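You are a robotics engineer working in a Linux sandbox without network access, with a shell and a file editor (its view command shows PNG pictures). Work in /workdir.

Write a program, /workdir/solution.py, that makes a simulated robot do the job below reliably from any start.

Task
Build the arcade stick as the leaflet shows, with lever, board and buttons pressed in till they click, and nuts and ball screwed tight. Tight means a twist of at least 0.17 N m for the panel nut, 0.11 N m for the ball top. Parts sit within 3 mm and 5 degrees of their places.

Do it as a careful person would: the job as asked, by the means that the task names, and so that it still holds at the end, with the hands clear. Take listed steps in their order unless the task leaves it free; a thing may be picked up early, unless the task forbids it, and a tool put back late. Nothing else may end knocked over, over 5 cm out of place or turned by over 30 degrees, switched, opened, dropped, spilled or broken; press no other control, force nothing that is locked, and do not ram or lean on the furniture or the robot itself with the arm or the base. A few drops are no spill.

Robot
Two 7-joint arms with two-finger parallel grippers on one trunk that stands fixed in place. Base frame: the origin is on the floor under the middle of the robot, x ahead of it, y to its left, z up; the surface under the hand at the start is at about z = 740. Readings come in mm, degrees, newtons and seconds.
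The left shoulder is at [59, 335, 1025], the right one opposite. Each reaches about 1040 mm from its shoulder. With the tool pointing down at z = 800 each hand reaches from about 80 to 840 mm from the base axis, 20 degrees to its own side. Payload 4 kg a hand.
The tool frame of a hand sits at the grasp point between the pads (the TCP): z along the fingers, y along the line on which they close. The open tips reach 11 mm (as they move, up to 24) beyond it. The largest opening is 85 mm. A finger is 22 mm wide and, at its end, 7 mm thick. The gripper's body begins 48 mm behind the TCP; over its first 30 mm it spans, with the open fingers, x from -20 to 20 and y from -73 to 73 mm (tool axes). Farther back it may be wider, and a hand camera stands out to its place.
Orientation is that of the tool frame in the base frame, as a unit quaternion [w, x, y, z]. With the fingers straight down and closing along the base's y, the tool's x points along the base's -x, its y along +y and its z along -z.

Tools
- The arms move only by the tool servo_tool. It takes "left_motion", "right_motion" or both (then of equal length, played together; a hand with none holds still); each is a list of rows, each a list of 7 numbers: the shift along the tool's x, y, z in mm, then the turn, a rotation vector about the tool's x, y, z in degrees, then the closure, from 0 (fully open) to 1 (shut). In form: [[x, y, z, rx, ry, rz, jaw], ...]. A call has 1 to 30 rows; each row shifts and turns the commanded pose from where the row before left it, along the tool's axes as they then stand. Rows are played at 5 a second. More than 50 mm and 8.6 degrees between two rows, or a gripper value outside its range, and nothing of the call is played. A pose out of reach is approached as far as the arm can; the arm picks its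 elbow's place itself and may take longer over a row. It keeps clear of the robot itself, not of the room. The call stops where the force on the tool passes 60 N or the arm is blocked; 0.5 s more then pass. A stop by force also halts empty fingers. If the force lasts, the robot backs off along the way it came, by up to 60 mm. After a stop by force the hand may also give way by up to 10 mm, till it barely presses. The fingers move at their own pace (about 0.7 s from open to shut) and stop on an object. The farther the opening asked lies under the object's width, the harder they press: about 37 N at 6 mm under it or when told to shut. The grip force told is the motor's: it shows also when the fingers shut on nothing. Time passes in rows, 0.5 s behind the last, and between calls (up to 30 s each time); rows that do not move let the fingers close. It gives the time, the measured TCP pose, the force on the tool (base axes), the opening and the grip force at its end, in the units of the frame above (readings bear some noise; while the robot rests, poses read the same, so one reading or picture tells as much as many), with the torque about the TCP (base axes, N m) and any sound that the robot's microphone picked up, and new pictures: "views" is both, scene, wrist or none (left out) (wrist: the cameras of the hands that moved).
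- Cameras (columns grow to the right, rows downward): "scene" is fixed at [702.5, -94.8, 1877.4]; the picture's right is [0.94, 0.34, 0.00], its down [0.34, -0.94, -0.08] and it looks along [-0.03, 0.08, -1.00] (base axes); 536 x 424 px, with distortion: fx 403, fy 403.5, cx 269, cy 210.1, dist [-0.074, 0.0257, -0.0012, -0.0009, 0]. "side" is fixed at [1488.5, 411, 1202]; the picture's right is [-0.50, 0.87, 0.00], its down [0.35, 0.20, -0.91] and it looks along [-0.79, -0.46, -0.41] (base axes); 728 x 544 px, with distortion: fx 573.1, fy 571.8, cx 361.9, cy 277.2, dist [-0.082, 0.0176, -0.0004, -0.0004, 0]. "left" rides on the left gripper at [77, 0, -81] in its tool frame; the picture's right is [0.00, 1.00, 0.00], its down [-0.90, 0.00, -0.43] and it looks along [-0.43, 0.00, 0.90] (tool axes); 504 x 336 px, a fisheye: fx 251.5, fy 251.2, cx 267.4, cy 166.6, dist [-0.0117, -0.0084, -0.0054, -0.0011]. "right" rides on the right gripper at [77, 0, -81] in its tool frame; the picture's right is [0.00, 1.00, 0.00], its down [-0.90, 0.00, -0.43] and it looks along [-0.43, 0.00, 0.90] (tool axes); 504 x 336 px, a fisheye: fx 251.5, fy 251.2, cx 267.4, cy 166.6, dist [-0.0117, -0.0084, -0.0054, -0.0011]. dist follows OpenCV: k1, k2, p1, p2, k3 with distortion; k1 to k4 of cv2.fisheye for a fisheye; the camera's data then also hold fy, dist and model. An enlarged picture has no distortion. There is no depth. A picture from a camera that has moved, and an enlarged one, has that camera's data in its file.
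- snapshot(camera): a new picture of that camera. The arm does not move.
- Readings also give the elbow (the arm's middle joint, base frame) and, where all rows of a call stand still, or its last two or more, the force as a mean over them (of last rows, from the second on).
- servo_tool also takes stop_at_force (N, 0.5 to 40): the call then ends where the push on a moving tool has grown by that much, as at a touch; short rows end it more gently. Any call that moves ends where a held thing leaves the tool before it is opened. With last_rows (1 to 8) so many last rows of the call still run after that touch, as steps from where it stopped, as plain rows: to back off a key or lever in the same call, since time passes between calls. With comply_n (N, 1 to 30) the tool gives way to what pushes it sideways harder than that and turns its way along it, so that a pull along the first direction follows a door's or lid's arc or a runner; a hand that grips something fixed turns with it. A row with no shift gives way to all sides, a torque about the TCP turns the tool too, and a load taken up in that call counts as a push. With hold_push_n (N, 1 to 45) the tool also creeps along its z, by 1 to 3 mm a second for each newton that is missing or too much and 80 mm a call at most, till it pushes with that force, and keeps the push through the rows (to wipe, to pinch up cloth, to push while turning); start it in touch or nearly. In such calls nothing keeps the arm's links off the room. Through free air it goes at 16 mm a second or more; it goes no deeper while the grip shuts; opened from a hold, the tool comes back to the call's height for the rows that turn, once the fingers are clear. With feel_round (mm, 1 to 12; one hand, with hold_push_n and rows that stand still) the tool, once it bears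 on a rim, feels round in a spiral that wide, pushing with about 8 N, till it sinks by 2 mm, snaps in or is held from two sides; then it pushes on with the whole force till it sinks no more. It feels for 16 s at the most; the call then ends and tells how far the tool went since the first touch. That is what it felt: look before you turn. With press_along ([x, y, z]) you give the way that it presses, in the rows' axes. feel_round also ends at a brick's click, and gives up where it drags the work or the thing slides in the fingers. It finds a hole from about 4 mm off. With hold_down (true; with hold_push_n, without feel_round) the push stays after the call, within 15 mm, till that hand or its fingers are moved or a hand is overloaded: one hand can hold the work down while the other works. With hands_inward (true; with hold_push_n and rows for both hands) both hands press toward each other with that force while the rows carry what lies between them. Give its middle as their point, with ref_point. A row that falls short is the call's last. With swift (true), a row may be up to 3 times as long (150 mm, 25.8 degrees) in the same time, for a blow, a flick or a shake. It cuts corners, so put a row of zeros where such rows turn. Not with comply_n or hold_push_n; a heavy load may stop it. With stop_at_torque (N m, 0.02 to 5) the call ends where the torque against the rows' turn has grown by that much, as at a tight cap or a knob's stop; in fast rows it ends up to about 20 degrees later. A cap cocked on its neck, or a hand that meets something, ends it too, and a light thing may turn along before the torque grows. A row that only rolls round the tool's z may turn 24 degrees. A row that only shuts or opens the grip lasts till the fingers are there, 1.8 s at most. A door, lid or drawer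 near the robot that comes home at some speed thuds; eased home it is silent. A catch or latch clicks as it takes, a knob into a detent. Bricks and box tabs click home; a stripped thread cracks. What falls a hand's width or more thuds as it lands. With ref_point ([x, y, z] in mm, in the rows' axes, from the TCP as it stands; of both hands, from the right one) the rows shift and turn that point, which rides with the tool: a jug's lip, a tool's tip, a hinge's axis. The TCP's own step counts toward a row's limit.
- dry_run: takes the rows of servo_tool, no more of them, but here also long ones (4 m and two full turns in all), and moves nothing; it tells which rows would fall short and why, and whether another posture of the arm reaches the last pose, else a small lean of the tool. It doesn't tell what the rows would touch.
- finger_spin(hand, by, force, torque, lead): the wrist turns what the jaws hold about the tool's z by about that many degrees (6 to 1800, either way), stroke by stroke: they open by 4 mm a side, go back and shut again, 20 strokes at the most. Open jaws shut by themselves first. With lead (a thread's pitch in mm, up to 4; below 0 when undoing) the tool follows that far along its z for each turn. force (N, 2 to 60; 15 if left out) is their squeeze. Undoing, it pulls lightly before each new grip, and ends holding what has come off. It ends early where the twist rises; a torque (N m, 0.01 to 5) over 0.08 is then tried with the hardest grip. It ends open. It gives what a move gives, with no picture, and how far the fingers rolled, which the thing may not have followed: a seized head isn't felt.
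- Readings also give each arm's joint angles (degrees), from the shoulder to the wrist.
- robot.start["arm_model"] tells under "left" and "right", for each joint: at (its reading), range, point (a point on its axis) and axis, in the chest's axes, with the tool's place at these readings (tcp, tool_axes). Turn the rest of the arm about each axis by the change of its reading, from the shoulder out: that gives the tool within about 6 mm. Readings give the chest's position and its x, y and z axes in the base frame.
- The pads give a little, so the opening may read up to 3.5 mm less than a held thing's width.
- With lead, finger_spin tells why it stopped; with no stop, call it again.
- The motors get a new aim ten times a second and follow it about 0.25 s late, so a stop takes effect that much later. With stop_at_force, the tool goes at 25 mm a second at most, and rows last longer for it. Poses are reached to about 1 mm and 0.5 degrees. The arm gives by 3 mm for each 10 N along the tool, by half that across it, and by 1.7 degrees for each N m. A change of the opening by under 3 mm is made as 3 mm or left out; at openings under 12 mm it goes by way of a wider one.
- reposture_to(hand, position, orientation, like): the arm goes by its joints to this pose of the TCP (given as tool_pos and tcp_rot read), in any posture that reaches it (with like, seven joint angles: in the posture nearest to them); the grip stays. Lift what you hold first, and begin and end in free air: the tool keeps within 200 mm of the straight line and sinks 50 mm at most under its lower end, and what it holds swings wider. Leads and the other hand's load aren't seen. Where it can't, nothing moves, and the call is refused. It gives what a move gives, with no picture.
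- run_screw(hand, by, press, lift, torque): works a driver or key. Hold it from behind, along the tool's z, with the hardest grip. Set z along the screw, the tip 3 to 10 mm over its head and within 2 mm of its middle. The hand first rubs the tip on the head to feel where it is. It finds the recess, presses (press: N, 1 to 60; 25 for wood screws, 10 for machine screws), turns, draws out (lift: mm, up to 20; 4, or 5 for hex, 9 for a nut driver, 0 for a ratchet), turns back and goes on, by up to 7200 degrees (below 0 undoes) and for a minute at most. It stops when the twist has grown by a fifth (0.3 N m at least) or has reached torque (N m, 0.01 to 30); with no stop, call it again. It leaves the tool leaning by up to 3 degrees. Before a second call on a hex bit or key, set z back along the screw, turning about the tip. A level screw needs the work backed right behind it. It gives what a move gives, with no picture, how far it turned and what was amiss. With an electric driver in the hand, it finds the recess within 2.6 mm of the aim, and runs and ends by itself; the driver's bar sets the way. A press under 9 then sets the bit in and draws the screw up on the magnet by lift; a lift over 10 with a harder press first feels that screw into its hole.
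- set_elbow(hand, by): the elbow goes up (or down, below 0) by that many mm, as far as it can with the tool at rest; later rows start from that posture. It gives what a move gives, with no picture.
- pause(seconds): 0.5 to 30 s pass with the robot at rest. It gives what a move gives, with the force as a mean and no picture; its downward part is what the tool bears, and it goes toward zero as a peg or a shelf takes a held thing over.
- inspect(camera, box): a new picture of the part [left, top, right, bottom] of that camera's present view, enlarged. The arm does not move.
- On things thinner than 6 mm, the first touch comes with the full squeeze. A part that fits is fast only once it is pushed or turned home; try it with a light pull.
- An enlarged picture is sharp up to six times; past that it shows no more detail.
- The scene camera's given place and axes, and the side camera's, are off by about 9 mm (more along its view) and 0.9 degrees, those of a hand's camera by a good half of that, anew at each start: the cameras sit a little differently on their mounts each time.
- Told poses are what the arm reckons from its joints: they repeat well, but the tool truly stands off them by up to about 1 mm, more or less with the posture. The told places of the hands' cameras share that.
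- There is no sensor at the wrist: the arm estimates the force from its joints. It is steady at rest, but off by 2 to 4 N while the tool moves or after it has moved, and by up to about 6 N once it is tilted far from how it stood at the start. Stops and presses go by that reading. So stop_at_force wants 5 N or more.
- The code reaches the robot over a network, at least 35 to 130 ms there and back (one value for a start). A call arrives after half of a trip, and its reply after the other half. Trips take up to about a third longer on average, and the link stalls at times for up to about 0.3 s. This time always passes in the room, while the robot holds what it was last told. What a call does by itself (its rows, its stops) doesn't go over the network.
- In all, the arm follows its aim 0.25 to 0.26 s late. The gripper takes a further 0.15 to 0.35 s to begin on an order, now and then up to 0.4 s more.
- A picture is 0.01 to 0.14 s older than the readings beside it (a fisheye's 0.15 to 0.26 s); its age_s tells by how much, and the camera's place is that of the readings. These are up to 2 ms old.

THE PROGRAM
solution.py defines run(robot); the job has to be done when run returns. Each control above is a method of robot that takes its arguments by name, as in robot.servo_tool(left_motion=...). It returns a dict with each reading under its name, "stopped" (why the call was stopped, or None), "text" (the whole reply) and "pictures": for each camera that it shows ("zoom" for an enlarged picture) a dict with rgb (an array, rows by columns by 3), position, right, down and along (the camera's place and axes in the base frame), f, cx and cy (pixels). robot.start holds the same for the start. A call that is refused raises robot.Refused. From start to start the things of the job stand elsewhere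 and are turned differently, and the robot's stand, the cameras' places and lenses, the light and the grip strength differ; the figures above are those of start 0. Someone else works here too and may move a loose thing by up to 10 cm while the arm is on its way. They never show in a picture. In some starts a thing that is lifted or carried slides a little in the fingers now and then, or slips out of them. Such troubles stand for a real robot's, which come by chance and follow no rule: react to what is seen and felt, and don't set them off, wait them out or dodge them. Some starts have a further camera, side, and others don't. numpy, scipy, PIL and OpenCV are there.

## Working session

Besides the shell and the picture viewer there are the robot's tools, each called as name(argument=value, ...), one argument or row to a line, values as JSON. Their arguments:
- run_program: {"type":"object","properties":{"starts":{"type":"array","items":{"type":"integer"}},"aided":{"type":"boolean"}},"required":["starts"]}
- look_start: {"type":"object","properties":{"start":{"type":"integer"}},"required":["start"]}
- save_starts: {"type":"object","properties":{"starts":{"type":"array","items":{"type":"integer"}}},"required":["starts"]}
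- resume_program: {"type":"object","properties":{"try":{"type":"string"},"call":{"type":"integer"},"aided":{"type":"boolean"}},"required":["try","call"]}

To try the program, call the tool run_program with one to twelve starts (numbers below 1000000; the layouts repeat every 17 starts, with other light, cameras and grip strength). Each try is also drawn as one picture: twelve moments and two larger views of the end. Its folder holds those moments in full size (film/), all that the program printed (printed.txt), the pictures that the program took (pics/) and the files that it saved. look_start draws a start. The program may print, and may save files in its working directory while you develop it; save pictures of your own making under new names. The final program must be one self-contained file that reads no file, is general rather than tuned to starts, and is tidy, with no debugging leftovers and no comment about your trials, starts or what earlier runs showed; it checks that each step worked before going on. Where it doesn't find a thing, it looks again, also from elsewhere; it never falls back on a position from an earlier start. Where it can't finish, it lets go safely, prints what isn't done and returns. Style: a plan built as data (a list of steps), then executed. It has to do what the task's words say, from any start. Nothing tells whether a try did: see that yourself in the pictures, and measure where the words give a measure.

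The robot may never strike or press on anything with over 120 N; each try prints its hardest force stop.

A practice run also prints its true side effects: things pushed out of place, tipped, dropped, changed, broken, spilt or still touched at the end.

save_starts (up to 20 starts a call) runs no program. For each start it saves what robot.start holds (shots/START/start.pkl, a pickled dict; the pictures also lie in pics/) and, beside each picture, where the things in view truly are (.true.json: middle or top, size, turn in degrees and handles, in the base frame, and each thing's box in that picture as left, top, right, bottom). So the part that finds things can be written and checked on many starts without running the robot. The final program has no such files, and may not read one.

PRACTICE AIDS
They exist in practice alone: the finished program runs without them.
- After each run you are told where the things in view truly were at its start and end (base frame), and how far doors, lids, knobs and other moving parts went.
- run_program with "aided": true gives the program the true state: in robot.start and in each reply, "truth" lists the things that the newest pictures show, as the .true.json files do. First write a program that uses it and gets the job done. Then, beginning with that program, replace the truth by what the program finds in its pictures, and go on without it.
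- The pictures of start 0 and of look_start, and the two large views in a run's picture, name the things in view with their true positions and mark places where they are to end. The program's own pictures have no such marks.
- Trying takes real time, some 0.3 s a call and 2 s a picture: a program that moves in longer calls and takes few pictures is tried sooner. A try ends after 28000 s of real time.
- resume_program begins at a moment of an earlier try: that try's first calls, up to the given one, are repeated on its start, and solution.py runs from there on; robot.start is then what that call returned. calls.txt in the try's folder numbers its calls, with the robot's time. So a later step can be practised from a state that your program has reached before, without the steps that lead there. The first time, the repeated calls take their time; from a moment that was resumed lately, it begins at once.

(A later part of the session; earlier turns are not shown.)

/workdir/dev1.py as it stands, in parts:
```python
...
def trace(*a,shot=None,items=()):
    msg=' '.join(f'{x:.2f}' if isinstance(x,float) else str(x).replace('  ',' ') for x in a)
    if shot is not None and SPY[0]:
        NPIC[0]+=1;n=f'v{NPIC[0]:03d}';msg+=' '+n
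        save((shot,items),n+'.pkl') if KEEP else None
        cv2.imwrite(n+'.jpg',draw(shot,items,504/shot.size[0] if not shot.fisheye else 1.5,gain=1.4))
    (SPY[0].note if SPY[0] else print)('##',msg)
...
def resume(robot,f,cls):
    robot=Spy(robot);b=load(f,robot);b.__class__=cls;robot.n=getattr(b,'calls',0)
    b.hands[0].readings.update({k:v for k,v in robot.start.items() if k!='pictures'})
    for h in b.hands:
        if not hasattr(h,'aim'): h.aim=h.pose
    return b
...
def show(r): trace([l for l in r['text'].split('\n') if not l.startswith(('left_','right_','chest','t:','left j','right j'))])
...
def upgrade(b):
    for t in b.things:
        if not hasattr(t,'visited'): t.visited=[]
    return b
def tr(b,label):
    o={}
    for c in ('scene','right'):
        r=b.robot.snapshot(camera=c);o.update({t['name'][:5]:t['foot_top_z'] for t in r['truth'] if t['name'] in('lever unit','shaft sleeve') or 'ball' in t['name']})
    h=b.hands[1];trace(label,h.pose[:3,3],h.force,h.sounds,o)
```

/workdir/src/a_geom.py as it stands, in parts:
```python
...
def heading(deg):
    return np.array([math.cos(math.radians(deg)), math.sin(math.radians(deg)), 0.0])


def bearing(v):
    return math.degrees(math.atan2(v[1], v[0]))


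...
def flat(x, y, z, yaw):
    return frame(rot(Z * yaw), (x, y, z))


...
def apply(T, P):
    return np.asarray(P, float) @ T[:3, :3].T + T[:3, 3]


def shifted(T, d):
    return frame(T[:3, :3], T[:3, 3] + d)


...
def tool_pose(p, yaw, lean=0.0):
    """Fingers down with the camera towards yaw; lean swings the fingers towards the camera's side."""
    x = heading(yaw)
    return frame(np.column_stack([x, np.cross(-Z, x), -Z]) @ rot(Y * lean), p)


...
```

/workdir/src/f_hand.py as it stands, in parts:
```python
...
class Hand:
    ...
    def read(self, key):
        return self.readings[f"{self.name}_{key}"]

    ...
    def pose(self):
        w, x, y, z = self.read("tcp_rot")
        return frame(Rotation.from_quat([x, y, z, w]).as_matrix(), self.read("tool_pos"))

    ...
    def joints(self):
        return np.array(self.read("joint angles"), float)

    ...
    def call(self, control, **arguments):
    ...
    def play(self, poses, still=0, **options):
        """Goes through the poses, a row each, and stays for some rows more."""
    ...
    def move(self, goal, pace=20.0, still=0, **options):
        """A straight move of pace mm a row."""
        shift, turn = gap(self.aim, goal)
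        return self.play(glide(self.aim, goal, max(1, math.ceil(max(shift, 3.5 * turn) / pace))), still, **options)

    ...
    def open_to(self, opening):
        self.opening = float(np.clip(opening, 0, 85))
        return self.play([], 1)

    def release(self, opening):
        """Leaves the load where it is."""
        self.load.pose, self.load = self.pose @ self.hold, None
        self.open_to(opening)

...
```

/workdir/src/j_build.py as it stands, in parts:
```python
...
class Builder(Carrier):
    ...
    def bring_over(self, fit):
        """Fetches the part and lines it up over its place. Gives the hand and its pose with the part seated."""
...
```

```bash
cd /workdir && cat > solution.py <<'E'
exec(open('/workdir/dev1.py').read())
def run(robot):
    b=upgrade(resume(robot,'/workdir/runs/027_start3/s16.pkl',Builder))
    fit=Fit('ball',flat(*LEVER_AT,104.8,0),9,4)
    h,goal=b.bring_over(fit);t=h.load
    A=apply(b.case.pose@fit.seat,(0,0,0));C=np.r_[A[:2],goal[2,3]]
    trace('axis-goal',C-goal[:3,3])
    def n(label,still=2):
        h.play([],still);trace(label,h.pose[:3,3]-C,h.force,h.width,h.joints[6],h.sounds);s=list(h.sounds);h.sounds.clear();return s
    def at(z,d=0): return tool_pose(C+Z*z+d,bearing(h.aim[:3,0]))
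    def spin(by,sink=0,**k):
        m=math.ceil(abs(by)/23);return h.play([h.aim@flat(0,0,sink*(i+1)/m,by*(i+1)/m) for i in range(m)],**k)
    h.move(shifted(goal,Z*5),3,4);h.release(50);h.move(at(2.4));h.open_to(39.5)
    z=2.4
    def stroke(sign,d=np.zeros(3),**k):
        nonlocal z
        spin((-160*sign-h.joints[6])*h.arm.roll_sense);h.move(at(z,d),2,1)
        h.open_to(36.5);h.open_to(33.5);n('grip',0)
        r=spin(320*sign,.9*sign,**k);z-=.9*sign
        trace('turned',h.force,h.joints[6],r['stopped'],h.sounds)
        return r['stopped']
    for i in range(4):
        stroke(1,stop_at_torque=.25);h.open_to(39.5)
    for d in (0,.7,1.4):
        for s in (-1,-1,1,1):
            stroke(s,heading(70*s+200*d)*d);h.open_to(39.5)
        n(f'after {d}')
    for i in range(3):
        if stroke(1,stop_at_torque=.25): break
        h.open_to(39.5)
    h.open_to(39.5);spin((-60-h.joints[6])*h.arm.roll_sense);h.move(at(-1.6),2,1);h.open_to(36.5);h.open_to(33.5)
    show(h.call('finger_spin',hand=h.name,by=90,lead=1,torque=.25));h.aim,h.opening=h.pose,h.width
    h.open_to(50);n('end');tr(b,'')
    h.move(at(60))
E
```

```text
(no output)
```

resume_program(
  try="027_start3",
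  call=768,
  aided=true,
)

```text
start 3: the program crashed; ended at 1640 s after 27 calls; force stops 0; side effects: as ball is still touched; picture: runs/035_start3/film.png
truly, at the start (base frame, mm): arcade stick case middle [628.0, -26.0, 773.0], turned 101.0 degrees; top panel middle [964.0, 34.0, 754.0], turned 160.0 degrees; shaft sleeve middle [326.0, -187.0, 760.0], turned -37.0 degrees; dust cover middle [434.0, -155.0, 746.0], turned 144.0 degrees; lever unit middle [901.0, -247.0, 766.0], turned -49.0 degrees; encoder board middle [1009.0, -222.0, 746.0], turned 85.0 degrees; arcade button middle [480.0, -11.0, 757.0], turned -158.0 degrees; arcade button middle [477.0, 100.0, 757.0], turned -65.0 degrees; arcade button middle [428.0, 236.0, 757.0], turned -10.0 degrees; arcade button middle [402.0, 161.0, 757.0], turned 96.0 degrees; arcade button middle [339.0, 204.0, 757.0], turned 138.0 degrees; arcade button middle [466.0, -90.0, 757.0], turned -65.0 degrees; arcade button middle [318.0, -44.0, 757.0], turned 33.0 degrees; arcade button middle [375.0, 76.0, 757.0], turned -25.0 degrees; small button middle [820.0, -134.0, 753.0], turned -127.0 degrees; small button middle [313.0, -295.0, 753.0], turned 171.0 degrees
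truly, at the end (base frame, mm): arcade stick case middle [629.0, -26.0, 773.0], turned 102.0 degrees; top panel middle [628.0, -27.0, 792.0], turned 101.0 degrees; shaft sleeve middle [668.0, -102.0, 805.0], turned -128.0 degrees; dust cover middle [669.0, -103.0, 800.0], turned 96.0 degrees; arcade button middle [688.0, -35.0, 785.0], turned -143.0 degrees; arcade button middle [649.0, -43.0, 785.0], turned -84.0 degrees; arcade button middle [629.0, -8.0, 785.0], turned -30.0 degrees; arcade button middle [668.0, 0.0, 785.0], turned 18.0 degrees; arcade button middle [621.0, 31.0, 785.0], turned -174.0 degrees; arcade button middle [660.0, 39.0, 785.0], turned -13.0 degrees; arcade button middle [620.0, 70.0, 785.0], turned 75.0 degrees; arcade button middle [659.0, 78.0, 785.0], turned 46.0 degrees; small button middle [570.0, -20.0, 785.0], turned -77.0 degrees; small button middle [313.0, -295.0, 753.0], turned 171.0 degrees; panel nut middle [595.0, -151.0, 800.0], turned -58.0 degrees; panel nut middle [549.0, 75.0, 800.0], turned 146.0 degrees
Traceback (most recent call last):
  File "solution.py", line 23, in run
    stroke(1,stop_at_torque=.25);h.open_to(39.5)
    ~~~~~~^^^^^^^^^^^^^^^^^^^^^^
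  File "solution.py", line 18, in stroke
    h.open_to(36.5);h.open_to(33.5);n('grip',0)
                                    ~^^^^^^^^^^
  File "solution.py", line 9, in n
    h.play([],still);trace(label,h.pose[:3,3]-C,h.force,h.width,h.joints[6],h.sounds);s=list(h.sounds);h.sounds.clear();return s
    ~~~~~~^^^^^^^^^^
  File "/workdir/src/f_hand.py", line 201, in play
    self.aim = self.pose if reply["stopped"] or "hold_push_n" in options else ([self.aim] + poses)[-1]
                            ^^^^^
UnboundLocalError: cannot access local variable 'reply' where it is not associated with a value
```

```bash
cd /workdir && sed -i "s/def n(label,still=2):/def n(label,still=2):/; s/h.play(\[\],still);trace/still and h.play([],still);trace/" solution.py
```

```text
(no output)
```

resume_program(
  try="027_start3",
  call=768,
  aided=true,
)

```text
start 3: the program ran to its end; ended at 1824 s after 151 calls; force stops 0; side effects: none; picture: runs/036_start3/film.png
truly, at the start (base frame, mm): arcade stick case middle [628.0, -26.0, 773.0], turned 101.0 degrees; top panel middle [964.0, 34.0, 754.0], turned 160.0 degrees; shaft sleeve middle [326.0, -187.0, 760.0], turned -37.0 degrees; dust cover middle [434.0, -155.0, 746.0], turned 144.0 degrees; lever unit middle [901.0, -247.0, 766.0], turned -49.0 degrees; encoder board middle [1009.0, -222.0, 746.0], turned 85.0 degrees; arcade button middle [480.0, -11.0, 757.0], turned -158.0 degrees; arcade button middle [477.0, 100.0, 757.0], turned -65.0 degrees; arcade button middle [428.0, 236.0, 757.0], turned -10.0 degrees; arcade button middle [402.0, 161.0, 757.0], turned 96.0 degrees; arcade button middle [339.0, 204.0, 757.0], turned 138.0 degrees; arcade button middle [466.0, -90.0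, 757.0], turned -65.0 degrees; arcade button middle [318.0, -44.0, 757.0], turned 33.0 degrees; arcade button middle [375.0, 76.0, 757.0], turned -25.0 degrees; small button middle [820.0, -134.0, 753.0], turned -127.0 degrees; small button middle [313.0, -295.0, 753.0], turned 171.0 degrees
truly, at the end (base frame, mm): arcade stick case middle [628.0, -26.0, 773.0], turned 102.0 degrees; top panel middle [628.0, -27.0, 792.0], turned 101.0 degrees; shaft sleeve middle [669.0, -102.0, 806.0], turned -146.0 degrees; dust cover middle [669.0, -102.0, 800.0], turned 86.0 degrees; arcade button middle [688.0, -35.0, 785.0], turned -143.0 degrees; arcade button middle [649.0, -43.0, 785.0], turned -84.0 degrees; arcade button middle [628.0, -8.0, 785.0], turned -30.0 degrees; arcade button middle [668.0, 0.0, 785.0], turned 18.0 degrees; arcade button middle [621.0, 31.0, 785.0], turned -174.0 degrees; arcade button middle [660.0, 38.0, 785.0], turned -13.0 degrees; arcade button middle [620.0, 70.0, 785.0], turned 75.0 degrees; arcade button middle [659.0, 78.0, 785.0], turned 45.0 degrees; small button middle [570.0, -20.0, 785.0], turned -77.0 degrees; small button middle [313.0, -295.0, 753.0], turned 171.0 degrees; panel nut middle [595.0, -151.0, 800.0], turned -58.0 degrees; panel nut middle [549.0, 75.0, 800.0], turned 146.0 degrees
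```

```bash
cd /workdir && grep -E "^##|finger_spin" runs/036*/log.txt | cut -c1-260
```

```text
## locate ball 0.98 [-2.67 0.34 0. ] 0.00 v001
## took ball 34.30 35
## locate case 0.85 [0.18 0.02 1.68] 0.00 v002
## seat 0.90 [ 0.04 -0.51 0. ] [626.9 -27.66] 101.98 v003
## load ball [0.89 0.89] 1.23 [-0.37 0.33 -0. ] [ 0. -0. -0.] v004
## axis-goal [ 0.09 -0.36 0. ]
## grip [-0.1  0.69 2.8 ] [-0.8 0.6 1.6] 33.70 -138.20 []
## turned [ 2.1 -0.5 0.3] -175.20 None ['pop']
## grip [-0.4  0.39 2.1 ] [ 0.4 -0.3 0.4] 34.70 -160.30 ['pop']
## turned [-0.5 -0.1 1.5] -169.80 stopped in row 2 (right hand): the torque grew by the amount asked; the commanded pose is now the measured one []
## grip [ 0.1 -0.41 0.5 ] [-0.4 0.2 0.5] 34.00 -160.00 []
## turned [-0.6 0.1 0.8] -175.20 None []
## grip [ 0.  -0.11 0.2 ] [ 0.9 1. -0.5] 34.30 -160.90 []
## turned [-0.9 -1.1 0.9] -175.20 None []
## grip [-0.3  0.09 0.5 ] [0.3 0.8 1.9] 34.70 105.40 []
## turned [1.5 0.4 1.3] 175.20 None []
## grip [-0.8 -0.11 -1. ] [-0.2 -0.6 -0.1] 33.70 159.50 []
## turned [-0.1 0.3 -0.1] 175.20 None []
## grip [-0.7 -0.01 -0.8 ] [ 0.3 -2.  1.1] 34.00 -105.20 []
## turned [-0.1 -0.6 2. ] -175.40 None []
## grip [-1.  0.79 -1.3 ] [ 0.4 -0.2 0.9] 34.30 -160.90 []
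## turned [-0.2 1.2 1.5] -175.40 None []
## after 0 [-1.  0.49 -1.7 ] [-0.1 0.5 1.5] 40.10 -175.40 []
## grip [-0.8  1.19 -1.3 ] [1. 0.2 0.7] 34.30 105.20 []
## turned [-0.4 -1.5 2.3] 175.00 None []
## grip [-0.7  1.19 -1.2 ] [-0.3 1.  1.5] 34.30 160.90 []
## turned [ 1.3 -1.2 1.2] 175.60 None []
## grip [-0.6  1.29 -0.9 ] [ 1.3 -0.1 0.5] 34.70 -106.20 []
## turned [ 0.8 -0.4 -0.5] -175.20 None []
## grip [-0.2  1.29 -1.1 ] [0.2 0.1 0.7] 34.00 -160.70 []
## turned [-0.4 -1.4 1.7] -175.10 None []
## after 0.7 [-0.9  2.49 -1.6 ] [-0.6 -1.  0.4] 39.40 -175.10 []
## grip [-1.3  2.19 -1.9 ] [ 0.3 -0.5 -0.9] 34.00 104.40 []
## turned [ 0.9 -1.2 2.2] 175.20 None []
## grip [-1.8  1.99 -1.4 ] [ 0.8 -0.7 1.4] 34.70 160.90 []
## turned [ 1.6 -1.5 1. ] 175.30 None []
## grip [-3.9  1.69 -1.1 ] [ 1.5 -0.4 -0.2] 34.30 -105.30 []
## turned [-0.4 -2.5 1.8] -175.50 None []
## grip [-7.1  2.49 -1.8 ] [-0.3 -0.7 -0.1] 34.00 -160.10 []
## turned [-0.6 -1.4 -1.5] -175.40 None []
## after 1.4 [-7.1  2.39 -2.2 ] [-0.7 -1.7 -1. ] 39.10 -175.40 []
## grip [-8.5  2.69 -1.5 ] [-0.7 -1.3 0.5] 34.30 -159.80 []
## turned [-0.6 1.1 1.2] -175.40 None []
## grip [-8.2  2.79 -2.1 ] [-1.4 -1.5 -0.9] 34.30 -160.20 []
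## turned [0.4 0.5 1. ] -175.50 None []
## grip [-9.1  3.19 -1.9 ] [-1.5 -1.7 0.6] 34.00 -160.40 []
## turned [0.8 0.7 0.9] -175.60 None []
914 t1821.2 finger_spin by=90 lead=1 torque=0.2 -> r [665.2,-99.8,860.3] F[0.5,-0.5,0.6] M[0.28,0.13,0.16] w50.0 g0.1  ['fingers rolled: 90.0', 'strokes: 2'] keys{'fingers rolled': 90.0, 'strokes': 2}
## ['fingers rolled: 90.0', 'strokes: 2']
## end [-2.2  3.19 0.2 ] [ 0.5 -0.4 0.7] 50.00 -164.00 []
##  [665.2 -99.7 860.3] [ 0.5 -0.4 0.7] [] {'shaft': [785.0, 826.0], 'lever': [749.0, 837.0]}
```

```bash
cd /workdir && sed -i "s/spin((-160\*sign-h.joints\[6\])\*h.arm.roll_sense)/spin(-160*sign-h.joints[6]*h.arm.roll_sense)/; s/spin((-60-h.joints\[6\])\*h.arm.roll_sense)/spin(-100-h.joints[6]*h.arm.roll_sense)/" solution.py && grep -n "roll_sense" solution.py && grep -E "^[0-9]+ " runs/036*/log.txt | sed -n 18,30p | cut -c1-220
```

```text
17:        spin(-160*sign-h.joints[6]*h.arm.roll_sense);h.move(at(z,d),2,1)
31:    h.open_to(39.5);spin(-100-h.joints[6]*h.arm.roll_sense);h.move(at(-1.6),2,1);h.open_to(36.5);h.open_to(33.5)
786 t1626.8 servo_tool right=2r[17.7,0.2,25.0,0.0,-0.0,-0.0]j1.00 -> r [666.9,-102.4,899.4] F[0.7,-2.1,0.3] M[0.47,-0.05,0.02] w34.3 g38.8  
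787 t1628.0 servo_tool right=3r[-0.0,0.0,24.0,0.0,-0.0,0.0]j1.00 -> r [667.7,-102.5,875.4] F[0.8,-0.6,1.0] M[0.42,0.0,0.06] w34.3 g38.3  
788 t1630.1 servo_tool right=8r[-0.0,0.0,10.0,0.0,-0.0,0.0]j1.00 -> r [667.9,-102.4,865.6] F[0.2,-0.5,2.5] M[0.29,-0.04,0.21] w34.3 g38.7  
789 t1631.3 servo_tool right=1r[0.0,0.0,0.0,0.0,0.0,0.0]j0.41 -> r [667.9,-102.4,865.7] F[0.0,-0.7,2.8] M[0.29,-0.07,0.21] w50.3 g0.1  
790 t1632.0 servo_tool right=1r[-0.2,0.3,2.6,-0.0,-0.1,0.0]j0.41 -> r [667.1,-103.0,862.7] F[-0.4,0.1,1.7] M[0.23,-0.07,0.18] w50.3 g0.0  
791 t1633.2 servo_tool right=1r[0.0,0.0,0.0,0.0,0.0,0.0]j0.54 -> r [667.1,-102.9,862.6] F[-0.3,0.1,1.7] M[0.23,-0.06,0.18] w39.4 g0.1  
792 t1636.6 servo_tool right=8r[0.0,0.0,0.0,-0.0,-0.0,182.1]j0.54 -> r [667.8,-102.5,863.0] F[-1.5,-0.9,1.2] M[0.22,-0.08,0.03] w39.4 g0.1  
793 t1637.6 servo_tool right=2r[0.0,0.0,0.0,0.0,0.0,0.0]j0.54 -> r [667.7,-102.6,862.7] F[-0.6,-1.0,1.7] M[0.29,0.16,0.07] w39.4 g0.1  
794 t1638.8 servo_tool right=1r[0.0,0.0,0.0,0.0,0.0,0.0]j0.57 -> r [667.7,-102.7,862.7] F[-0.7,-1.0,1.6] M[0.3,0.14,0.07] w36.4 g0.1  
795 t1640.1 servo_tool right=1r[0.0,0.0,0.0,0.0,0.0,0.0]j0.61 -> r [667.3,-102.2,862.9] F[-0.8,0.6,1.6] M[0.23,0.4,0.11] w33.7 g1.0  
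796 t1642.7 servo_tool right=14r[-0.0,-0.0,0.9,0.0,0.0,320.0]j0.61 stop_at_torque=0.2 -> r [666.9,-102.9,862.0] F[2.1,-0.5,0.3] M[0.25,0.18,0.19] w33.7 g0.2  ['right hand out of reach, approached as far as the arm can: r
797 t1643.8 servo_tool right=1r[0.0,0.0,0.0,0.0,0.0,0.0]j0.54 -> r [667.0,-102.8,863.0] F[1.4,-0.8,0.7] M[0.29,0.08,0.09] w39.4 g0.1  
798 t1644.7 servo_tool right=1r[0.0,0.0,0.0,0.0,0.0,-15.3]j0.54 -> r [667.0,-102.7,861.8] F[0.5,-0.9,0.5] M[0.35,-0.09,-0.09] w39.4 g0.0  
```

resume_program(
  try="027_start3",
  call=768,
  aided=true,
)

```text
start 3: the program ran to its end; ended at 1907 s after 144 calls; force stops 0; side effects: none; picture: runs/037_start3/film.png
truly, at the start (base frame, mm): arcade stick case middle [628.0, -26.0, 773.0], turned 101.0 degrees; top panel middle [964.0, 34.0, 754.0], turned 160.0 degrees; shaft sleeve middle [326.0, -187.0, 760.0], turned -37.0 degrees; dust cover middle [434.0, -155.0, 746.0], turned 144.0 degrees; lever unit middle [901.0, -247.0, 766.0], turned -49.0 degrees; encoder board middle [1009.0, -222.0, 746.0], turned 85.0 degrees; arcade button middle [480.0, -11.0, 757.0], turned -158.0 degrees; arcade button middle [477.0, 100.0, 757.0], turned -65.0 degrees; arcade button middle [428.0, 236.0, 757.0], turned -10.0 degrees; arcade button middle [402.0, 161.0, 757.0], turned 96.0 degrees; arcade button middle [339.0, 204.0, 757.0], turned 138.0 degrees; arcade button middle [466.0, -90.0, 757.0], turned -65.0 degrees; arcade button middle [318.0, -44.0, 757.0], turned 33.0 degrees; arcade button middle [375.0, 76.0, 757.0], turned -25.0 degrees; small button middle [820.0, -134.0, 753.0], turned -127.0 degrees; small button middle [313.0, -295.0, 753.0], turned 171.0 degrees
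truly, at the end (base frame, mm): arcade stick case middle [628.0, -26.0, 773.0], turned 102.0 degrees; top panel middle [628.0, -27.0, 792.0], turned 101.0 degrees; shaft sleeve middle [668.0, -102.0, 806.0], turned -134.0 degrees; dust cover middle [668.0, -102.0, 800.0], turned 94.0 degrees; arcade button middle [688.0, -36.0, 785.0], turned -143.0 degrees; arcade button middle [649.0, -43.0, 785.0], turned -84.0 degrees; arcade button middle [628.0, -8.0, 785.0], turned -30.0 degrees; arcade button middle [668.0, 0.0, 785.0], turned 18.0 degrees; arcade button middle [621.0, 30.0, 785.0], turned -174.0 degrees; arcade button middle [660.0, 38.0, 785.0], turned -13.0 degrees; arcade button middle [620.0, 70.0, 785.0], turned 75.0 degrees; arcade button middle [659.0, 78.0, 785.0], turned 45.0 degrees; small button middle [570.0, -20.0, 785.0], turned -77.0 degrees; small button middle [313.0, -295.0, 753.0], turned 171.0 degrees; panel nut middle [595.0, -151.0, 800.0], turned -58.0 degrees; panel nut middle [549.0, 75.0, 800.0], turned 146.0 degrees
```

```bash
cd /workdir && grep -E "^##|finger_spin" runs/037*/log.txt | cut -c1-260
```

```text
## locate ball 0.98 [-2.71 0.37 0. ] 0.00 v001
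## took ball 34.30 35
## locate case 0.86 [0.58 0.41 1.57] 0.03 v002
## seat 0.90 [ 0.05 -0.62 0. ] [627.31 -27.38] 101.95 v003
## load ball [0.89 0.89] 1.34 [-0.09 0.13 0. ] [0. 0. 0.] v004
## axis-goal [ 0.12 -0.06 0. ]
## grip [0.24 0.34 2.8 ] [0.1 2.3 1.5] 34.70 136.00 []
## turned [ 1.8 -0.3 2.5] -135.50 None []
## grip [-0.06 0.24 1.6 ] [ 0.7 -0.1 -0.4] 34.30 111.20 []
## turned [-1.7 1.5 2. ] -157.40 None []
## grip [ 0.24 0.24 -0.5 ] [-1.2 1.8 2.6] 34.70 108.40 []
## turned [-2.5 0.  1.1] -161.40 None []
## grip [ 0.24 0.34 -1.8 ] [-1.  0.3 -0.4] 34.70 111.40 []
## turned [-1.3 2.3 1.8] -158.80 None []
## grip [-0.16 0.94 -3.3 ] [-0.1 0.6 1.5] 34.00 -160.30 []
## turned [-1.1 1. -0.7] 107.50 None []
## grip [-0.06 0.34 -1.5 ] [-1.9 0.  1.7] 34.70 -112.50 []
## turned [0. 0.4 0.6] 156.80 None []
## grip [ 0.04 0.74 -0.3 ] [-0.4 1.5 -0.3] 34.30 160.00 []
## turned [1.5 2.6 3. ] -109.30 None ['pop']
## grip [ 0.14 0.04 -1.8 ] [-0.1 1.2 0.9] 34.70 113.40 ['pop']
## turned [0.8 0.6 1.6] -156.70 None []
## after 0 [ 0.04 0.64 -2.6 ] [0.7 0.4 1.5] 40.10 -156.70 []
## grip [-0.26 0.54 -3.3 ] [-0.7 0.1 0.8] 34.00 -159.60 []
## turned [ 0.6 -1. -1. ] 109.40 None []
## grip [ 0.44 1.04 -1.6 ] [ 2.1 0. -0.4] 34.70 -112.90 []
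## turned [-1. -0.3 0.3] 155.80 None []
## grip [-0.16 0.14 -0. ] [ 0.1 -1.3 1. ] 34.70 159.80 []
## turned [-0.6 -1.  0.7] -109.80 None []
## grip [-0.56 -0.06 -1.3 ] [0. 0.5 1.1] 34.70 116.90 []
## turned [0.3 1.7 0.4] -154.90 None []
## after 0.7 [-0.86 -0.06 -2.7 ] [ 0.2 1.4 -0.2] 40.10 -154.90 []
## grip [-1.26 -0.46 -2.8 ] [1.2 0.6 0.2] 34.00 -159.40 []
## turned [-1.7 0.5 0.5] 112.00 None []
## grip [-1.16 -0.76 -1.9 ] [ 1.2 -2.5 1.1] 34.70 -116.10 []
## turned [ 0.1 0. -3.6] 153.40 None []
## grip [ 1.74 0.24 -0.5 ] [-0.3 0.  1.2] 34.30 160.40 []
## turned [ 0.4 -0.3 1.3] -110.10 None []
## grip [ 1.54 -0.06 -1.8 ] [-0.3 0.3 0.2] 34.00 114.50 []
## turned [ 1.8 -1.2 1.3] -155.60 None []
## after 1.4 [ 1.54 0.14 -2.8 ] [ 1.7 -1.2 1.1] 39.10 -155.70 []
## grip [ 0.04 -0.36 -3.4 ] [ 1.4 1.4 -0.3] 33.70 112.60 []
## turned [ 1.9 -1.8 4. ] -159.00 None []
## grip [ 0.04 -0.26 -4.3 ] [1.4 0.2 0.1] 34.70 109.50 []
## turned [1. 0.2 0.5] 84.30 stopped in row 3 (right hand): the torque grew by the amount asked; the commanded pose is now the measured one []
907 t1904.1 finger_spin by=90 lead=1 torque=0.2 -> r [668.1,-102.8,858.2] F[-0.3,0.5,-0.3] M[-0.09,-0.16,0.09] w50.7 g0.1 STOP the twist at the wrist rose to the torque asked for ['fingers rolled: 11.0', 'strokes: 2', 'stopped: the twist at the wrist rose to t
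## ['fingers rolled: 11.0', 'strokes: 2', 'stopped: the twist at the wrist rose to the torque asked for']
## end [ 0.34 -0.16 -2.1 ] [-0.4 0.4 -0.5] 50.70 79.20 []
##  [ 668.1 -102.8 858.1] [-0.4 0.4 -0.5] [] {'shaft': [785.0, 826.0], 'lever': [749.0, 837.0]}
```

```bash
cd /workdir && for r in 030 031 032 033; do echo == $r; grep -E "^##" runs/$r*/log.txt | cut -c1-200 | tail -n +6 | head -60; done
```

```text
== 030
## released [ 0.44 -0.1  5.19] [-0.4 -0.5 1.4] 46.20 []
## down [ 0.54 -0.  1.89] [ 1.3 -0.5 0.4] 46.20 []
## spun 21.0 1 it has come off its thread and is still held [0.24 0.4 1.99] [ 0.1 -0.9 0.7] 34.00 ['pop', 'snap']
##  [ 668.3 -101.6 861.8] [ 0.1 -0.9 0.7] [] {'shaft': [784.0, 825.0], 'lever': [748.0, 836.0]}
## spun 41.0 1 it has come off its thread and is still held [ 0.24 -0.1  2.29] [1. 0.6 0.7] 34.30 ['pop', 'snap']
## open [ 0.24 -0.1  2.29] [ 0.9 -0.1 0.5] 46.20 []
##  [ 668.3 -102.1 862.1] [ 0.9 -0.1 0.5] [] {'shaft': [784.0, 825.0]}
## side 5.5 [-1.56 -5.6  2.29] [0.2 2.2 1.5] 46.20 []
## side 6.5 [-2.26 -5.9  2.09] [1.3 3.5 1.8] 46.20 []
## side 7.5 [-2.26 -6.  1.99] [1.4 4.7 1.7] 46.90 []
## side 8.2 [-2.26 -6.  1.99] [1.4 4.7 1.6] 46.90 []
## side 9 [-2.36 -6.3  2.09] [1.9 5.9 1.3] 46.90 []
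## side 9.7 [-2.36 -6.3  2.09] [2. 6.1 1.3] 46.90 []
## side 10.5 [ -3.06 -10.6  1.99] [0.1 1.1 1.2] 46.20 ['pop']
## back [ 0.54 -0.4  2.69] [-0.6 -0.7 -0.5] 46.20 []
##  [ 668.6 -102.4 862.5] [-0.6 -0.7 -0.5] [] {'shaft': [785.0, 826.0]}
== 031
## released [0.42 0.29 5.4 ] [-0.4 -0.4 3.3] 50.30 []
## down [0.42 0.29 2.2 ] [0.3 0.2 3.1] 50.30 []
## seen [ -0.16  0.39 -12.6 ] 0.91 [ 0.42 -0.01 1.8 ]
## seen [ 0.75  0.37 -12.6 ] 0.89 [0.22 0.79 2. ]
## centred [0.22 0.79 2.2 ] [ 2.2 -0.9 0.3] 50.30 []
## spun 290.0 3 it has come off its thread and is still held [0.92 1.09 1.1 ] [ 0.4 -0.8 -0.6] 34.00 ['pop', 'snap']
## open [0.92 1.09 1.1 ] [ 0.3 -0.4 -0.7] 45.90 []
## spun 360.0 3 None [0.52 0.79 0.5 ] [1.1 0.2 0.1] 49.30 []
## spun 360.0 3 None [-0.08 0.19 0.9 ] [1.8 1. 2.2] 49.30 []
## spun 360.0 4 None [0.72 0.59 1.1 ] [ 0.6 1.6 -0.4] 49.60 []
## spun 88.0 5 it turns too hard, or the strokes slip, at about 0.91 N m [0.92 0.39 1.8 ] [ 1.7 -0.4 0.3] 50.30 []
##  [ 668.6 -101.6 861.6] [ 1.7 -0.4 0.3] [] {'shaft': [784.0, 825.0], 'lever': [748.0, 836.0]}
## spun 2.0 2 the twist at the wrist rose to the torque asked for [0.82 0.39 2. ] [ 0.1 -0.1 0.2] 50.30 []
## open [0.82 0.39 2. ] [ 0.1 -0.1 0.3] 46.20 []
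##  [ 668.5 -101.6 861.8] [ 0.1 -0.1 0.3] [] {'shaft': [784.0, 825.0]}
== 032
## released [0.36 0.16 4.8 ] [ 0.9 -1.4 2.5] 50.30 []
## down [0.26 0.06 2.6 ] [ 0. -1.3 2.1] 50.30 []
## seen [ -0.25  0.41 -12.6 ] 0.90 [0.66 0.16 1.9 ]
## seen [ 0.72  0.46 -12.6 ] 0.89 [-0.04 0.36 2.5 ]
## spun 360.0 4 None [0.06 0.76 1.2 ] [2.6 0.5 0.5] 49.30 []
## spun 72.0 2 it has come off its thread and is still held [0.66 0.06 0.4 ] [-0.3 -0.4 1.5] 33.70 ['pop', 'snap']
## open [0.66 0.16 0.4 ] [-1.1 -0.1 0.9] 49.60 []
## spun 360.0 3 None [0.76 0.36 0.5 ] [ 1.1 -0.1 2.7] 49.30 []
## spun 360.0 3 None [ 0.76 0.26 -1.3 ] [0.8 0.2 1.1] 49.30 []
## spun 120.0 2 it has come off its thread and is still held [ 0.16 -0.44 -1.7 ] [ 0.3 -0.8 1.4] 34.30 ['pop', 'snap']
## open [ 0.16 -0.34 -1.7 ] [ 0. -0.7 1.4] 50.30 []
## spun 154.0 4 the twist at the wrist rose to the torque asked for [ 0.36 -0.04 -1.1 ] [ 0.6 -0.4 -0.1] 49.30 []
##  [ 668.1 -102.1 858.7] [ 0.6 -0.4 -0.1] [] {'shaft': [784.0, 825.0], 'lever': [748.0, 836.0]}
## side 7.5 [ 1.86 -6.44 -1.5 ] [-2.1 2.4 2. ] 46.20 []
## side 9 [ 1.96 -6.54 -1.6 ] [-2.9 3.1 2.1] 46.90 []
## side 10 [ 1.96 -6.74 -1.7 ] [-2.2 4.5 1.9] 46.90 []
## side 11 [ 2.06 -6.84 -1.7 ] [-2.2 5.5 0.8] 46.90 []
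## side 12 [ 3.66 -11.34 -1.5 ] [ 0.4 -1.6 2.8] 46.20 ['pop']
## back [ 0.06 -0.34 -1.5 ] [ 1. -1.2 0.4] 46.20 []
##  [ 667.8 -102.4 858.3] [ 1. -1.2 0.4] [] {'shaft': [785.0, 826.0]}
## touch [ 0.61 -0.06 -1.63]
## pressed 12 [ 1.3 -2.1 4.5] [ 0.51 0.44 -1.73] []
## pressed 20 [ 0.8 -1.6 10. ] [ 0.81 0.04 -1.83] []
## pressed 28 [ 0.3 -0.7 12.5] [ 1.31 0.04 -1.93] []
## pressed 36 [ 1.1 -0.8 16.4] [ 1.71 0.54 -2.33] []
## pressed 44 [-2.2 -1.9 22.1] [ 0.51 -0.16 -3.23] []
## pressed 52 [-2.3 -1.7 26.6] [ 0.51 -0.16 -3.23] []
## end [ 0.06 0.16 32.4 ] [-1.2 -0.6 -1.3] 0.00 []
##  [ 667.8 -101.9 892.2] [-1.2 -0.6 -1.3] [] {'shaft': [784.0, 825.0]}
== 033
## seat 0.89 [ 0.22 -0.17 0. ] [626.96 -27.4 ] 101.82 v003
## load ball [0.85 0.85] 1.16 [-0.15 -0.12 0. ] [ 0. -0. -0.] v004
## released [0.32 0.23 4.7 ] [ 0.5 -0.3 1.9] 50.00 []
## down [0.12 0.33 2.4 ] [ 0.5 -1.  2.4] 49.60 []
## spun 0 41.0 1 it has come off its thread and is still held [-0.08 0.53 2.5 ] [0.1 0.7 1.5] 34.30 ['pop', 'snap']
## open [-0.08 0.53 2.5 ] [-0.2 0.4 1.2] 50.30 []
## spun 15 0.0 1 it has come off its thread and is still held [-0.18 0.93 -0. ] [ 0.2 0.3 -0.2] 34.70 ['pop']
## open [-0.18 0.83 -0. ] [0. 0.1 0. ] 49.60 []
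## spun 25 12.0 2 the twist at the wrist rose to the torque asked for [ 0.32 -0.67 -1.3 ] [ 0.1 -0.4 0.3] 51.30 []
## side 9 [-8.78 0.33 -1.3 ] [1.1 1.7 1.3] 46.20 []
## side 11 [-10.78  0.63 -1.2 ] [2.2 0.9 1.7] 46.20 []
## side 12 [-11.18  0.43 -1.2 ] [2.6 0.2 1.8] 46.20 []
## side 13 [-12.68  0.63 -0.9 ] [ 3.9 -0.2 1.9] 46.20 []
## back [ 0.52 -0.97 -1.4 ] [2. 1.1 1.7] 46.20 []
##  [ 667.9 -103.7 858.6] [2. 1.1 1.7] [] {'shaft': [785.0, 826.0], 'lever': [749.0, 837.0]}
## touch [ 0.16 0.1 -1.73]
## pressed [-2. -0.7 10.3] [ 1.26 0.2 -1.93] []
## pressed [-1.7 -1.1 14.3] [ 0.86 0.6 -2.03] []
## pressed [-2.1 -0.6 19.6] [ 1.26 0.7 -2.33] []
## pressed [-3.8 -1.3 26.6] [-0.24 0.1 -3.03] []
## pressed [-4.9 -2.3 32.1] [-0.14 0.2 -3.03] []
## pressed [-5.1 -1.7 37.8] [-0.34 0.1 -3.03] []
## pressed [-5.9 -1.4 43.7] [-0.34 0.1 -3.13] []
## pressed [-4.3 -1.2 46.4] [-0.54 0.1 -3.13] []
## pressed [-4. -1.3 48.7] [-0.64 0.  -3.23] []
## pressed [-0.1 -1.2 4.2] [ 0.76 -0.3 -2.53] []
## pressed [-1.6 -1.7 10.8] [-0.14 -0.3 -2.93] []
## pressed [-2.3 -1.8 16.5] [-0.24 -0.3 -3.03] []
## pressed [-4.9 -2. 23.1] [-0.14 -0.3 -3.03] []
## pressed [-5.6 -2. 29.9] [-0.24 -0.3 -3.13] []
## end [-0.38 0.23 30.5 ] [0.8 0.2 0.4] 0.00 []
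##  [ 667. -102.5 890.5] [0.8 0.2 0.4] [] {'shaft': [784.0, 825.0]}
```

```bash
cd /workdir && cat > solution.py <<'E'
exec(open('/workdir/dev1.py').read())
def run(robot):
    b=upgrade(resume(robot,'/workdir/runs/027_start3/s16.pkl',Builder))
    fit=Fit('ball',flat(*LEVER_AT,104.8,0),9,4)
    h,goal=b.bring_over(fit);t=h.load
    A=apply(b.case.pose@fit.seat,(0,0,0));C=np.r_[A[:2],goal[2,3]]
    def n(label,still=3):
        still and h.play([],still);trace(label,h.pose[:3,3]-C,h.force,h.width,h.sounds);s=list(h.sounds);h.sounds.clear();return s
    def at(z,d=0): return tool_pose(C+Z*z+d,bearing(h.aim[:3,0]))
    def spin(by,sink=0,**k):
        m=math.ceil(abs(by)/23);return h.play([h.aim@flat(0,0,sink*(i+1)/m,by*(i+1)/m) for i in range(m)],**k)
    h.move(shifted(goal,Z*5),3,4);h.release(50);h.move(at(2.4));h.open_to(39.5)
    z=2.4
    for i in range(6):
        spin(-160-h.joints[6]*h.arm.roll_sense);h.move(at(z),2,1)
        h.open_to(36.5);h.open_to(33.5)
        r=spin(320,.9,stop_at_torque=.25);z-=.9
        n(f"turned {r['stopped']}",0);h.open_to(39.5)
        if r['stopped']: break
    h.open_to(46);spin(-h.joints[6]*h.arm.roll_sense)
    def side(ds,sign=1):
        y=h.aim[:3,1]*sign;h.move(at(-1.6,y*5),2)
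        for d in ds:
            h.move(at(-1.6,y*d),2)
            if n(f'side {d}'): break
        h.move(at(-1.6),2);n('back')
    def press():
        h.move(at(40));h.open_to(0);h.move(at(20),4,0,stop_at_force=7);n('touch')
        for f in (20,32,45): h.play([],10,hold_push_n=f);n(f'push {f}',0)
        h.play([],10,hold_push_n=1);h.move(at(40));h.open_to(46);h.move(at(-1.6),8);n('after');tr(b,'')
    D=(8,9.5,11,12,13,14)
    tr(b,'');side(D);tr(b,'');press();side(D);tr(b,'')
    h.open_to(36.5);h.open_to(0);n('gripped')
    for f in (20,30,38): h.play([],10,hold_push_n=f);n(f'gripped push {f}',0)
    h.play([],10,hold_push_n=1);h.open_to(46);h.move(at(-1.6),2);n('open');tr(b,'');side(D,-1);tr(b,'')
    h.open_to(36.5);h.open_to(0);n('gripped')
    for u in (1.5,3,5): h.move(at(-1.6+u),2);n(f'lift {u}')
    tr(b,'');h.move(at(-1.6),2);n('down');h.open_to(46);press();side(D);tr(b,'')
    h.move(at(60))
E
```

```text
(no output)
```

resume_program(
  try="027_start3",
  call=768,
  aided=true,
)

```text
start 3: the program ran to its end; ended at 1826 s after 171 calls; force stops 0; side effects: none; picture: runs/038_start3/film.png
truly, at the start (base frame, mm): arcade stick case middle [628.0, -26.0, 773.0], turned 101.0 degrees; top panel middle [964.0, 34.0, 754.0], turned 160.0 degrees; shaft sleeve middle [326.0, -187.0, 760.0], turned -37.0 degrees; dust cover middle [434.0, -155.0, 746.0], turned 144.0 degrees; lever unit middle [901.0, -247.0, 766.0], turned -49.0 degrees; encoder board middle [1009.0, -222.0, 746.0], turned 85.0 degrees; arcade button middle [480.0, -11.0, 757.0], turned -158.0 degrees; arcade button middle [477.0, 100.0, 757.0], turned -65.0 degrees; arcade button middle [428.0, 236.0, 757.0], turned -10.0 degrees; arcade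 button middle [402.0, 161.0, 757.0], turned 96.0 degrees; arcade button middle [339.0, 204.0, 757.0], turned 138.0 degrees; arcade button middle [466.0, -90.0, 757.0], turned -65.0 degrees; arcade button middle [318.0, -44.0, 757.0], turned 33.0 degrees; arcade button middle [375.0, 76.0, 757.0], turned -25.0 degrees; small button middle [820.0, -134.0, 753.0], turned -127.0 degrees; small button middle [313.0, -295.0, 753.0], turned 171.0 degrees
truly, at the end (base frame, mm): arcade stick case middle [628.0, -26.0, 773.0], turned 102.0 degrees; top panel middle [628.0, -27.0, 792.0], turned 101.0 degrees; shaft sleeve middle [668.0, -102.0, 806.0], turned -146.0 degrees; dust cover middle [669.0, -103.0, 800.0], turned 89.0 degrees; arcade button middle [688.0, -36.0, 785.0], turned -143.0 degrees; arcade button middle [649.0, -43.0, 785.0], turned -84.0 degrees; arcade button middle [628.0, -8.0, 785.0], turned -30.0 degrees; arcade button middle [668.0, 0.0, 785.0], turned 18.0 degrees; arcade button middle [621.0, 30.0, 785.0], turned -174.0 degrees; arcade button middle [660.0, 38.0, 785.0], turned -13.0 degrees; arcade button middle [620.0, 70.0, 785.0], turned 75.0 degrees; arcade button middle [659.0, 78.0, 785.0], turned 45.0 degrees; small button middle [570.0, -20.0, 785.0], turned -77.0 degrees; small button middle [313.0, -295.0, 753.0], turned 171.0 degrees; panel nut middle [595.0, -151.0, 800.0], turned -58.0 degrees; panel nut middle [549.0, 75.0, 800.0], turned 146.0 degrees
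```

```bash
cd /workdir && grep -E "^##|finger_spin" runs/038*/log.txt | cut -c1-200 | tail -n +6
```

```text
## turned None [-0.37 0.38 1.6 ] [ 1.6 -0.4 0.6] 34.70 []
## turned None [-0.37 0.48 0.2 ] [-1.1 1.7 2. ] 34.00 []
## turned None [-0.57 0.58 -1.3 ] [-2.  0.2 1.3] 34.30 []
## turned stopped in row 1 (right hand): the held thing left the tool; the commanded pose is now the measured one [ 0.03 0.38 -2. ] [0.8 0.7 0.1] 33.70 []
##  [ 667.5 -101.4 858.6] [1.2 0.3 1.3] [] {'shaft': [784.0, 825.0], 'lever': [748.0, 836.0]}
## side 8 [ 4.13 -4.92 -1.6 ] [-0.9 3.7 -0.4] 46.90 []
## side 9.5 [ 4.23 -5.02 -1.7 ] [-2.1 4.7 -0.1] 46.90 []
## side 11 [ 4.43 -5.12 -1.8 ] [-2.9 5.3 0. ] 47.30 []
## side 12 [ 7.93 -9.02 -1.5 ] [-0.8 0.7 0.5] 46.20 ['pop']
## back [ 0.23 -0.02 -2. ] [ 2.4 -1.1 0.8] 46.20 []
##  [ 667.7 -102.5 858.1] [ 2.4 -1.1 0.8] [] {'shaft': [785.0, 826.0]}
## touch [ 0.43 0.58 24. ] [ 0.1 -0.7 6.6] 0.00 []
## push 20 [ 3.03 0.98 23.4 ] [-1.2 -0.6 19.9] 0.00 []
## push 32 [ 4.03 1.28 23.6 ] [-3.7 -1.7 32.7] 0.00 []
## push 45 [ 4.53 1.38 23.5 ] [-6.8 -3.2 45.3] 0.00 []
## after [-0.77 0.08 -1. ] [ 0. -0.5 0.4] 45.90 []
##  [ 666.7 -102.4 859.1] [ 0. -0.5 0.4] [] {'shaft': [785.0, 826.0]}
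## side 8 [ 4.53 -6.02 -0.7 ] [0.4 0.4 0.9] 45.90 []
## side 9.5 [ 5.93 -7.42 -1.2 ] [ 0.4 0.9 -0.1] 45.90 []
## side 11 [ 6.63 -8.22 -1. ] [ 0.8 0.1 -0.5] 45.90 []
## side 12 [ 7.03 -9.02 -0.8 ] [0.4 0.6 0.4] 45.90 []
## side 13 [ 7.53 -9.72 -0.7 ] [-0.3 0.9 1.3] 45.90 []
## side 14 [ 7.83 -10.32 -0.6 ] [-1.1 0.9 1.1] 45.90 []
## back [ 0.13 -0.12 -1.1 ] [-0.6 -1.2 0.9] 45.90 []
##  [ 667.6 -102.6 859. ] [-0.6 -1.2 0.9] [] {'shaft': [785.0, 826.0]}
## gripped [ 0.13 -0.22 -0.9 ] [-0.5 -1.2 1.3] 34.30 []
## gripped push 20 [ 2.23 1.08 -1.6 ] [-1.9 -1.7 19.9] 34.30 []
## gripped push 30 [ 2.73 1.08 -1.8 ] [-4.3 -3.2 30.5] 34.30 []
## gripped push 38 [ 3.43 1.18 -1.8 ] [-6.4 -4.6 38.1] 34.30 []
## open [ 0.13 0.08 -1.2 ] [ 0.3 -0.3 0.9] 45.90 []
##  [ 667.6 -102.4 858.9] [ 0.3 -0.3 0.9] [] {'shaft': [785.0, 826.0]}
## side 8 [-5.37 5.88 -1.3 ] [ 2.2 -1.9 0.7] 46.20 []
## side 9.5 [-6.17 7.28 -1.3 ] [ 2.1 -2.1 1.1] 46.20 []
## side 11 [-7.17 8.08 -1.2 ] [ 2. -2.5 1.2] 46.20 []
## side 12 [-7.67 8.58 -1.1 ] [ 2.1 -2.8 1.5] 46.20 []
## side 13 [-8.77 9.28 -0.6 ] [ 2.5 -3.4 1.4] 46.20 []
## side 14 [-8.97 9.48 -0.6 ] [ 2.7 -3.6 1.4] 46.20 []
## back [ 0.13 -0.42 -0.9 ] [-1.1 -0.8 2. ] 45.90 []
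##  [ 667.6 -102.9 859.2] [-1.1 -0.8 2. ] [] {'shaft': [785.0, 826.0]}
## gripped [ 0.13 -0.42 -0.8 ] [-1.3 -0.9 2.5] 34.30 []
## lift 1.5 [ 0.13 -0.42 -0.5 ] [-1.2 -1.  0.3] 34.30 []
## lift 3 [-0.47 0.08 1.3 ] [-0.8 -0.8 -1.1] 34.30 []
## lift 5 [-0.37 0.18 3.1 ] [-1.5 -0.4 -1.1] 34.30 []
##  [ 667.1 -102.3 863.2] [-1.5 -0.4 -1.1] [] {'shaft': [789.0, 830.0]}
## down [-0.07 0.18 -0.7 ] [-0.2 -0.6 2.3] 34.30 []
## touch [ 0.73 0.18 24. ] [1.2 0.1 5.5] 0.00 []
## push 20 [ 2.43 1.58 23.3 ] [-0.4 -0.2 19.3] 0.00 []
## push 32 [ 3.33 0.48 23.4 ] [-3.2 -1.2 31.2] 0.00 []
## push 45 [ 4.43 0.88 23.2 ] [-7.1 -3.2 45. ] 0.00 []
## after [-0.37 0.08 -1.6 ] [ 0.9 -1.  0.8] 46.20 []
##  [ 667.1 -102.4 858.5] [ 0.9 -1.  0.8] [] {'shaft': [785.0, 826.0]}
## side 8 [ 5.23 -6.32 -1.1 ] [-0.1 -0.2 1.2] 46.20 []
## side 9.5 [ 6.03 -7.12 -1.3 ] [-0.7 0.7 1. ] 46.20 []
## side 11 [ 7.33 -9.12 -1. ] [-0.3 0.3 1.5] 46.20 []
## side 12 [ 7.73 -9.82 -0.8 ] [-1.3 0.8 1.3] 46.20 []
## side 13 [ 8.73 -9.62 -1.9 ] [-1.2 -0.2 1.1] 46.20 []
## side 14 [ 9.23 -10.72 -1.3 ] [-2.8 0.3 1.7] 46.90 []
## back [ 0.13 -0.62 -1.8 ] [ 0.9 -0.6 -0.1] 46.20 []
##  [ 667.6 -103.1 858.3] [ 0.9 -0.6 -0.1] [] {'shaft': [785.0, 826.0]}
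```

```bash
cd /workdir && grep -hE "j0.61" runs/037*/log.txt runs/038*/log.txt | sed -E 's/.*servo_tool right=([0-9]+r)[^ ]* (stop_at_torque=[^ ]* )?-> r [^ ]* F([^ ]*) M([^ ]*) (w[^ ]* g[^ ]*)(.{0,40}).*/\1 \4 \5 \6/' | paste - - | head -30
```

```text
1r [0.12,-0.06,0.12] w34.7 g2.8   	14r [0.18,0.39,0.15] w34.7 g2.2   
1r [0.39,-0.33,0.21] w34.3 g2.4   	14r [0.09,0.0,0.05] w34.0 g1.2   
1r [-0.15,-0.33,0.09] w34.7 g2.1   	14r [0.29,-0.03,0.18] w34.3 g2.5   
1r [0.02,-0.23,0.04] w34.7 g3.3   	14r [-0.2,0.13,0.13] w34.3 g2.3   
1r [0.43,0.23,0.03] w34.0 g1.1   	14r [-0.19,-0.34,-0.14] w34.7 g1.1   
1r [0.16,0.07,0.11] w34.7 g2.7   	14r [0.15,-0.05,0.22] w34.7 g3.4   
1r [-0.11,-0.04,-0.01] w34.3 g1.1   	14r [0.1,0.14,-0.06] w34.7 g15.1   ['heard: pop'] keys{'heard': 'pop'}
1r [0.1,-0.09,0.22] w34.7 g2.0   	14r [0.08,0.01,-0.06] w34.3 g1.6   
1r [0.01,-0.12,0.11] w34.0 g0.1   	14r [0.32,0.09,-0.19] w34.7 g2.0   
1r [0.12,0.29,0.11] w34.7 g2.6   	14r [0.22,-0.34,0.13] w34.7 g3.1   
1r [0.41,-0.02,0.16] w34.7 g0.3   	14r [0.3,-0.23,0.23] w34.7 g2.1   
1r [0.04,0.03,0.2] w34.7 g2.9   	14r [0.03,0.13,0.19] w34.3 g2.3   
1r [0.13,0.2,0.15] w34.0 g0.5   	14r [0.18,-0.11,0.02] w34.7 g1.9   
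1r [0.45,0.11,0.27] w34.7 g2.9   	14r [0.3,0.04,0.11] w34.7 g3.3   
1r [0.27,-0.07,-0.05] w34.3 g0.9   	14r [0.27,0.1,0.1] w34.0 g0.5   
1r [0.06,-0.06,0.12] w34.0 g0.1   	14r [0.46,0.19,0.06] w34.7 g1.3   
1r [0.11,0.0,0.08] w33.7 g0.7   	14r [0.27,0.05,0.13] w34.0 g11.7   
1r [0.1,0.29,0.13] w34.7 g1.9   	14r [0.26,0.17,0.04] w34.0 g0.9  STOP stopped in row 3 (right hand): the
1r [0.17,0.16,0.29] w34.7 g2.4   	1r [0.14,0.09,0.09] w34.7 g3.0   
14r [0.41,0.18,0.15] w34.7 g2.9   	1r [0.27,0.16,0.24] w34.3 g2.1   
14r [0.21,-0.12,0.36] w34.0 g1.5   	1r [0.52,-0.21,0.1] w34.7 g2.9   
14r [0.33,-0.09,0.04] w34.3 g2.2   	1r [0.07,-0.11,0.06] w34.7 g36.6   
14r [-0.02,0.27,0.17] w33.7 g1.4  STOP stopped in row 1 (right hand): the	
```

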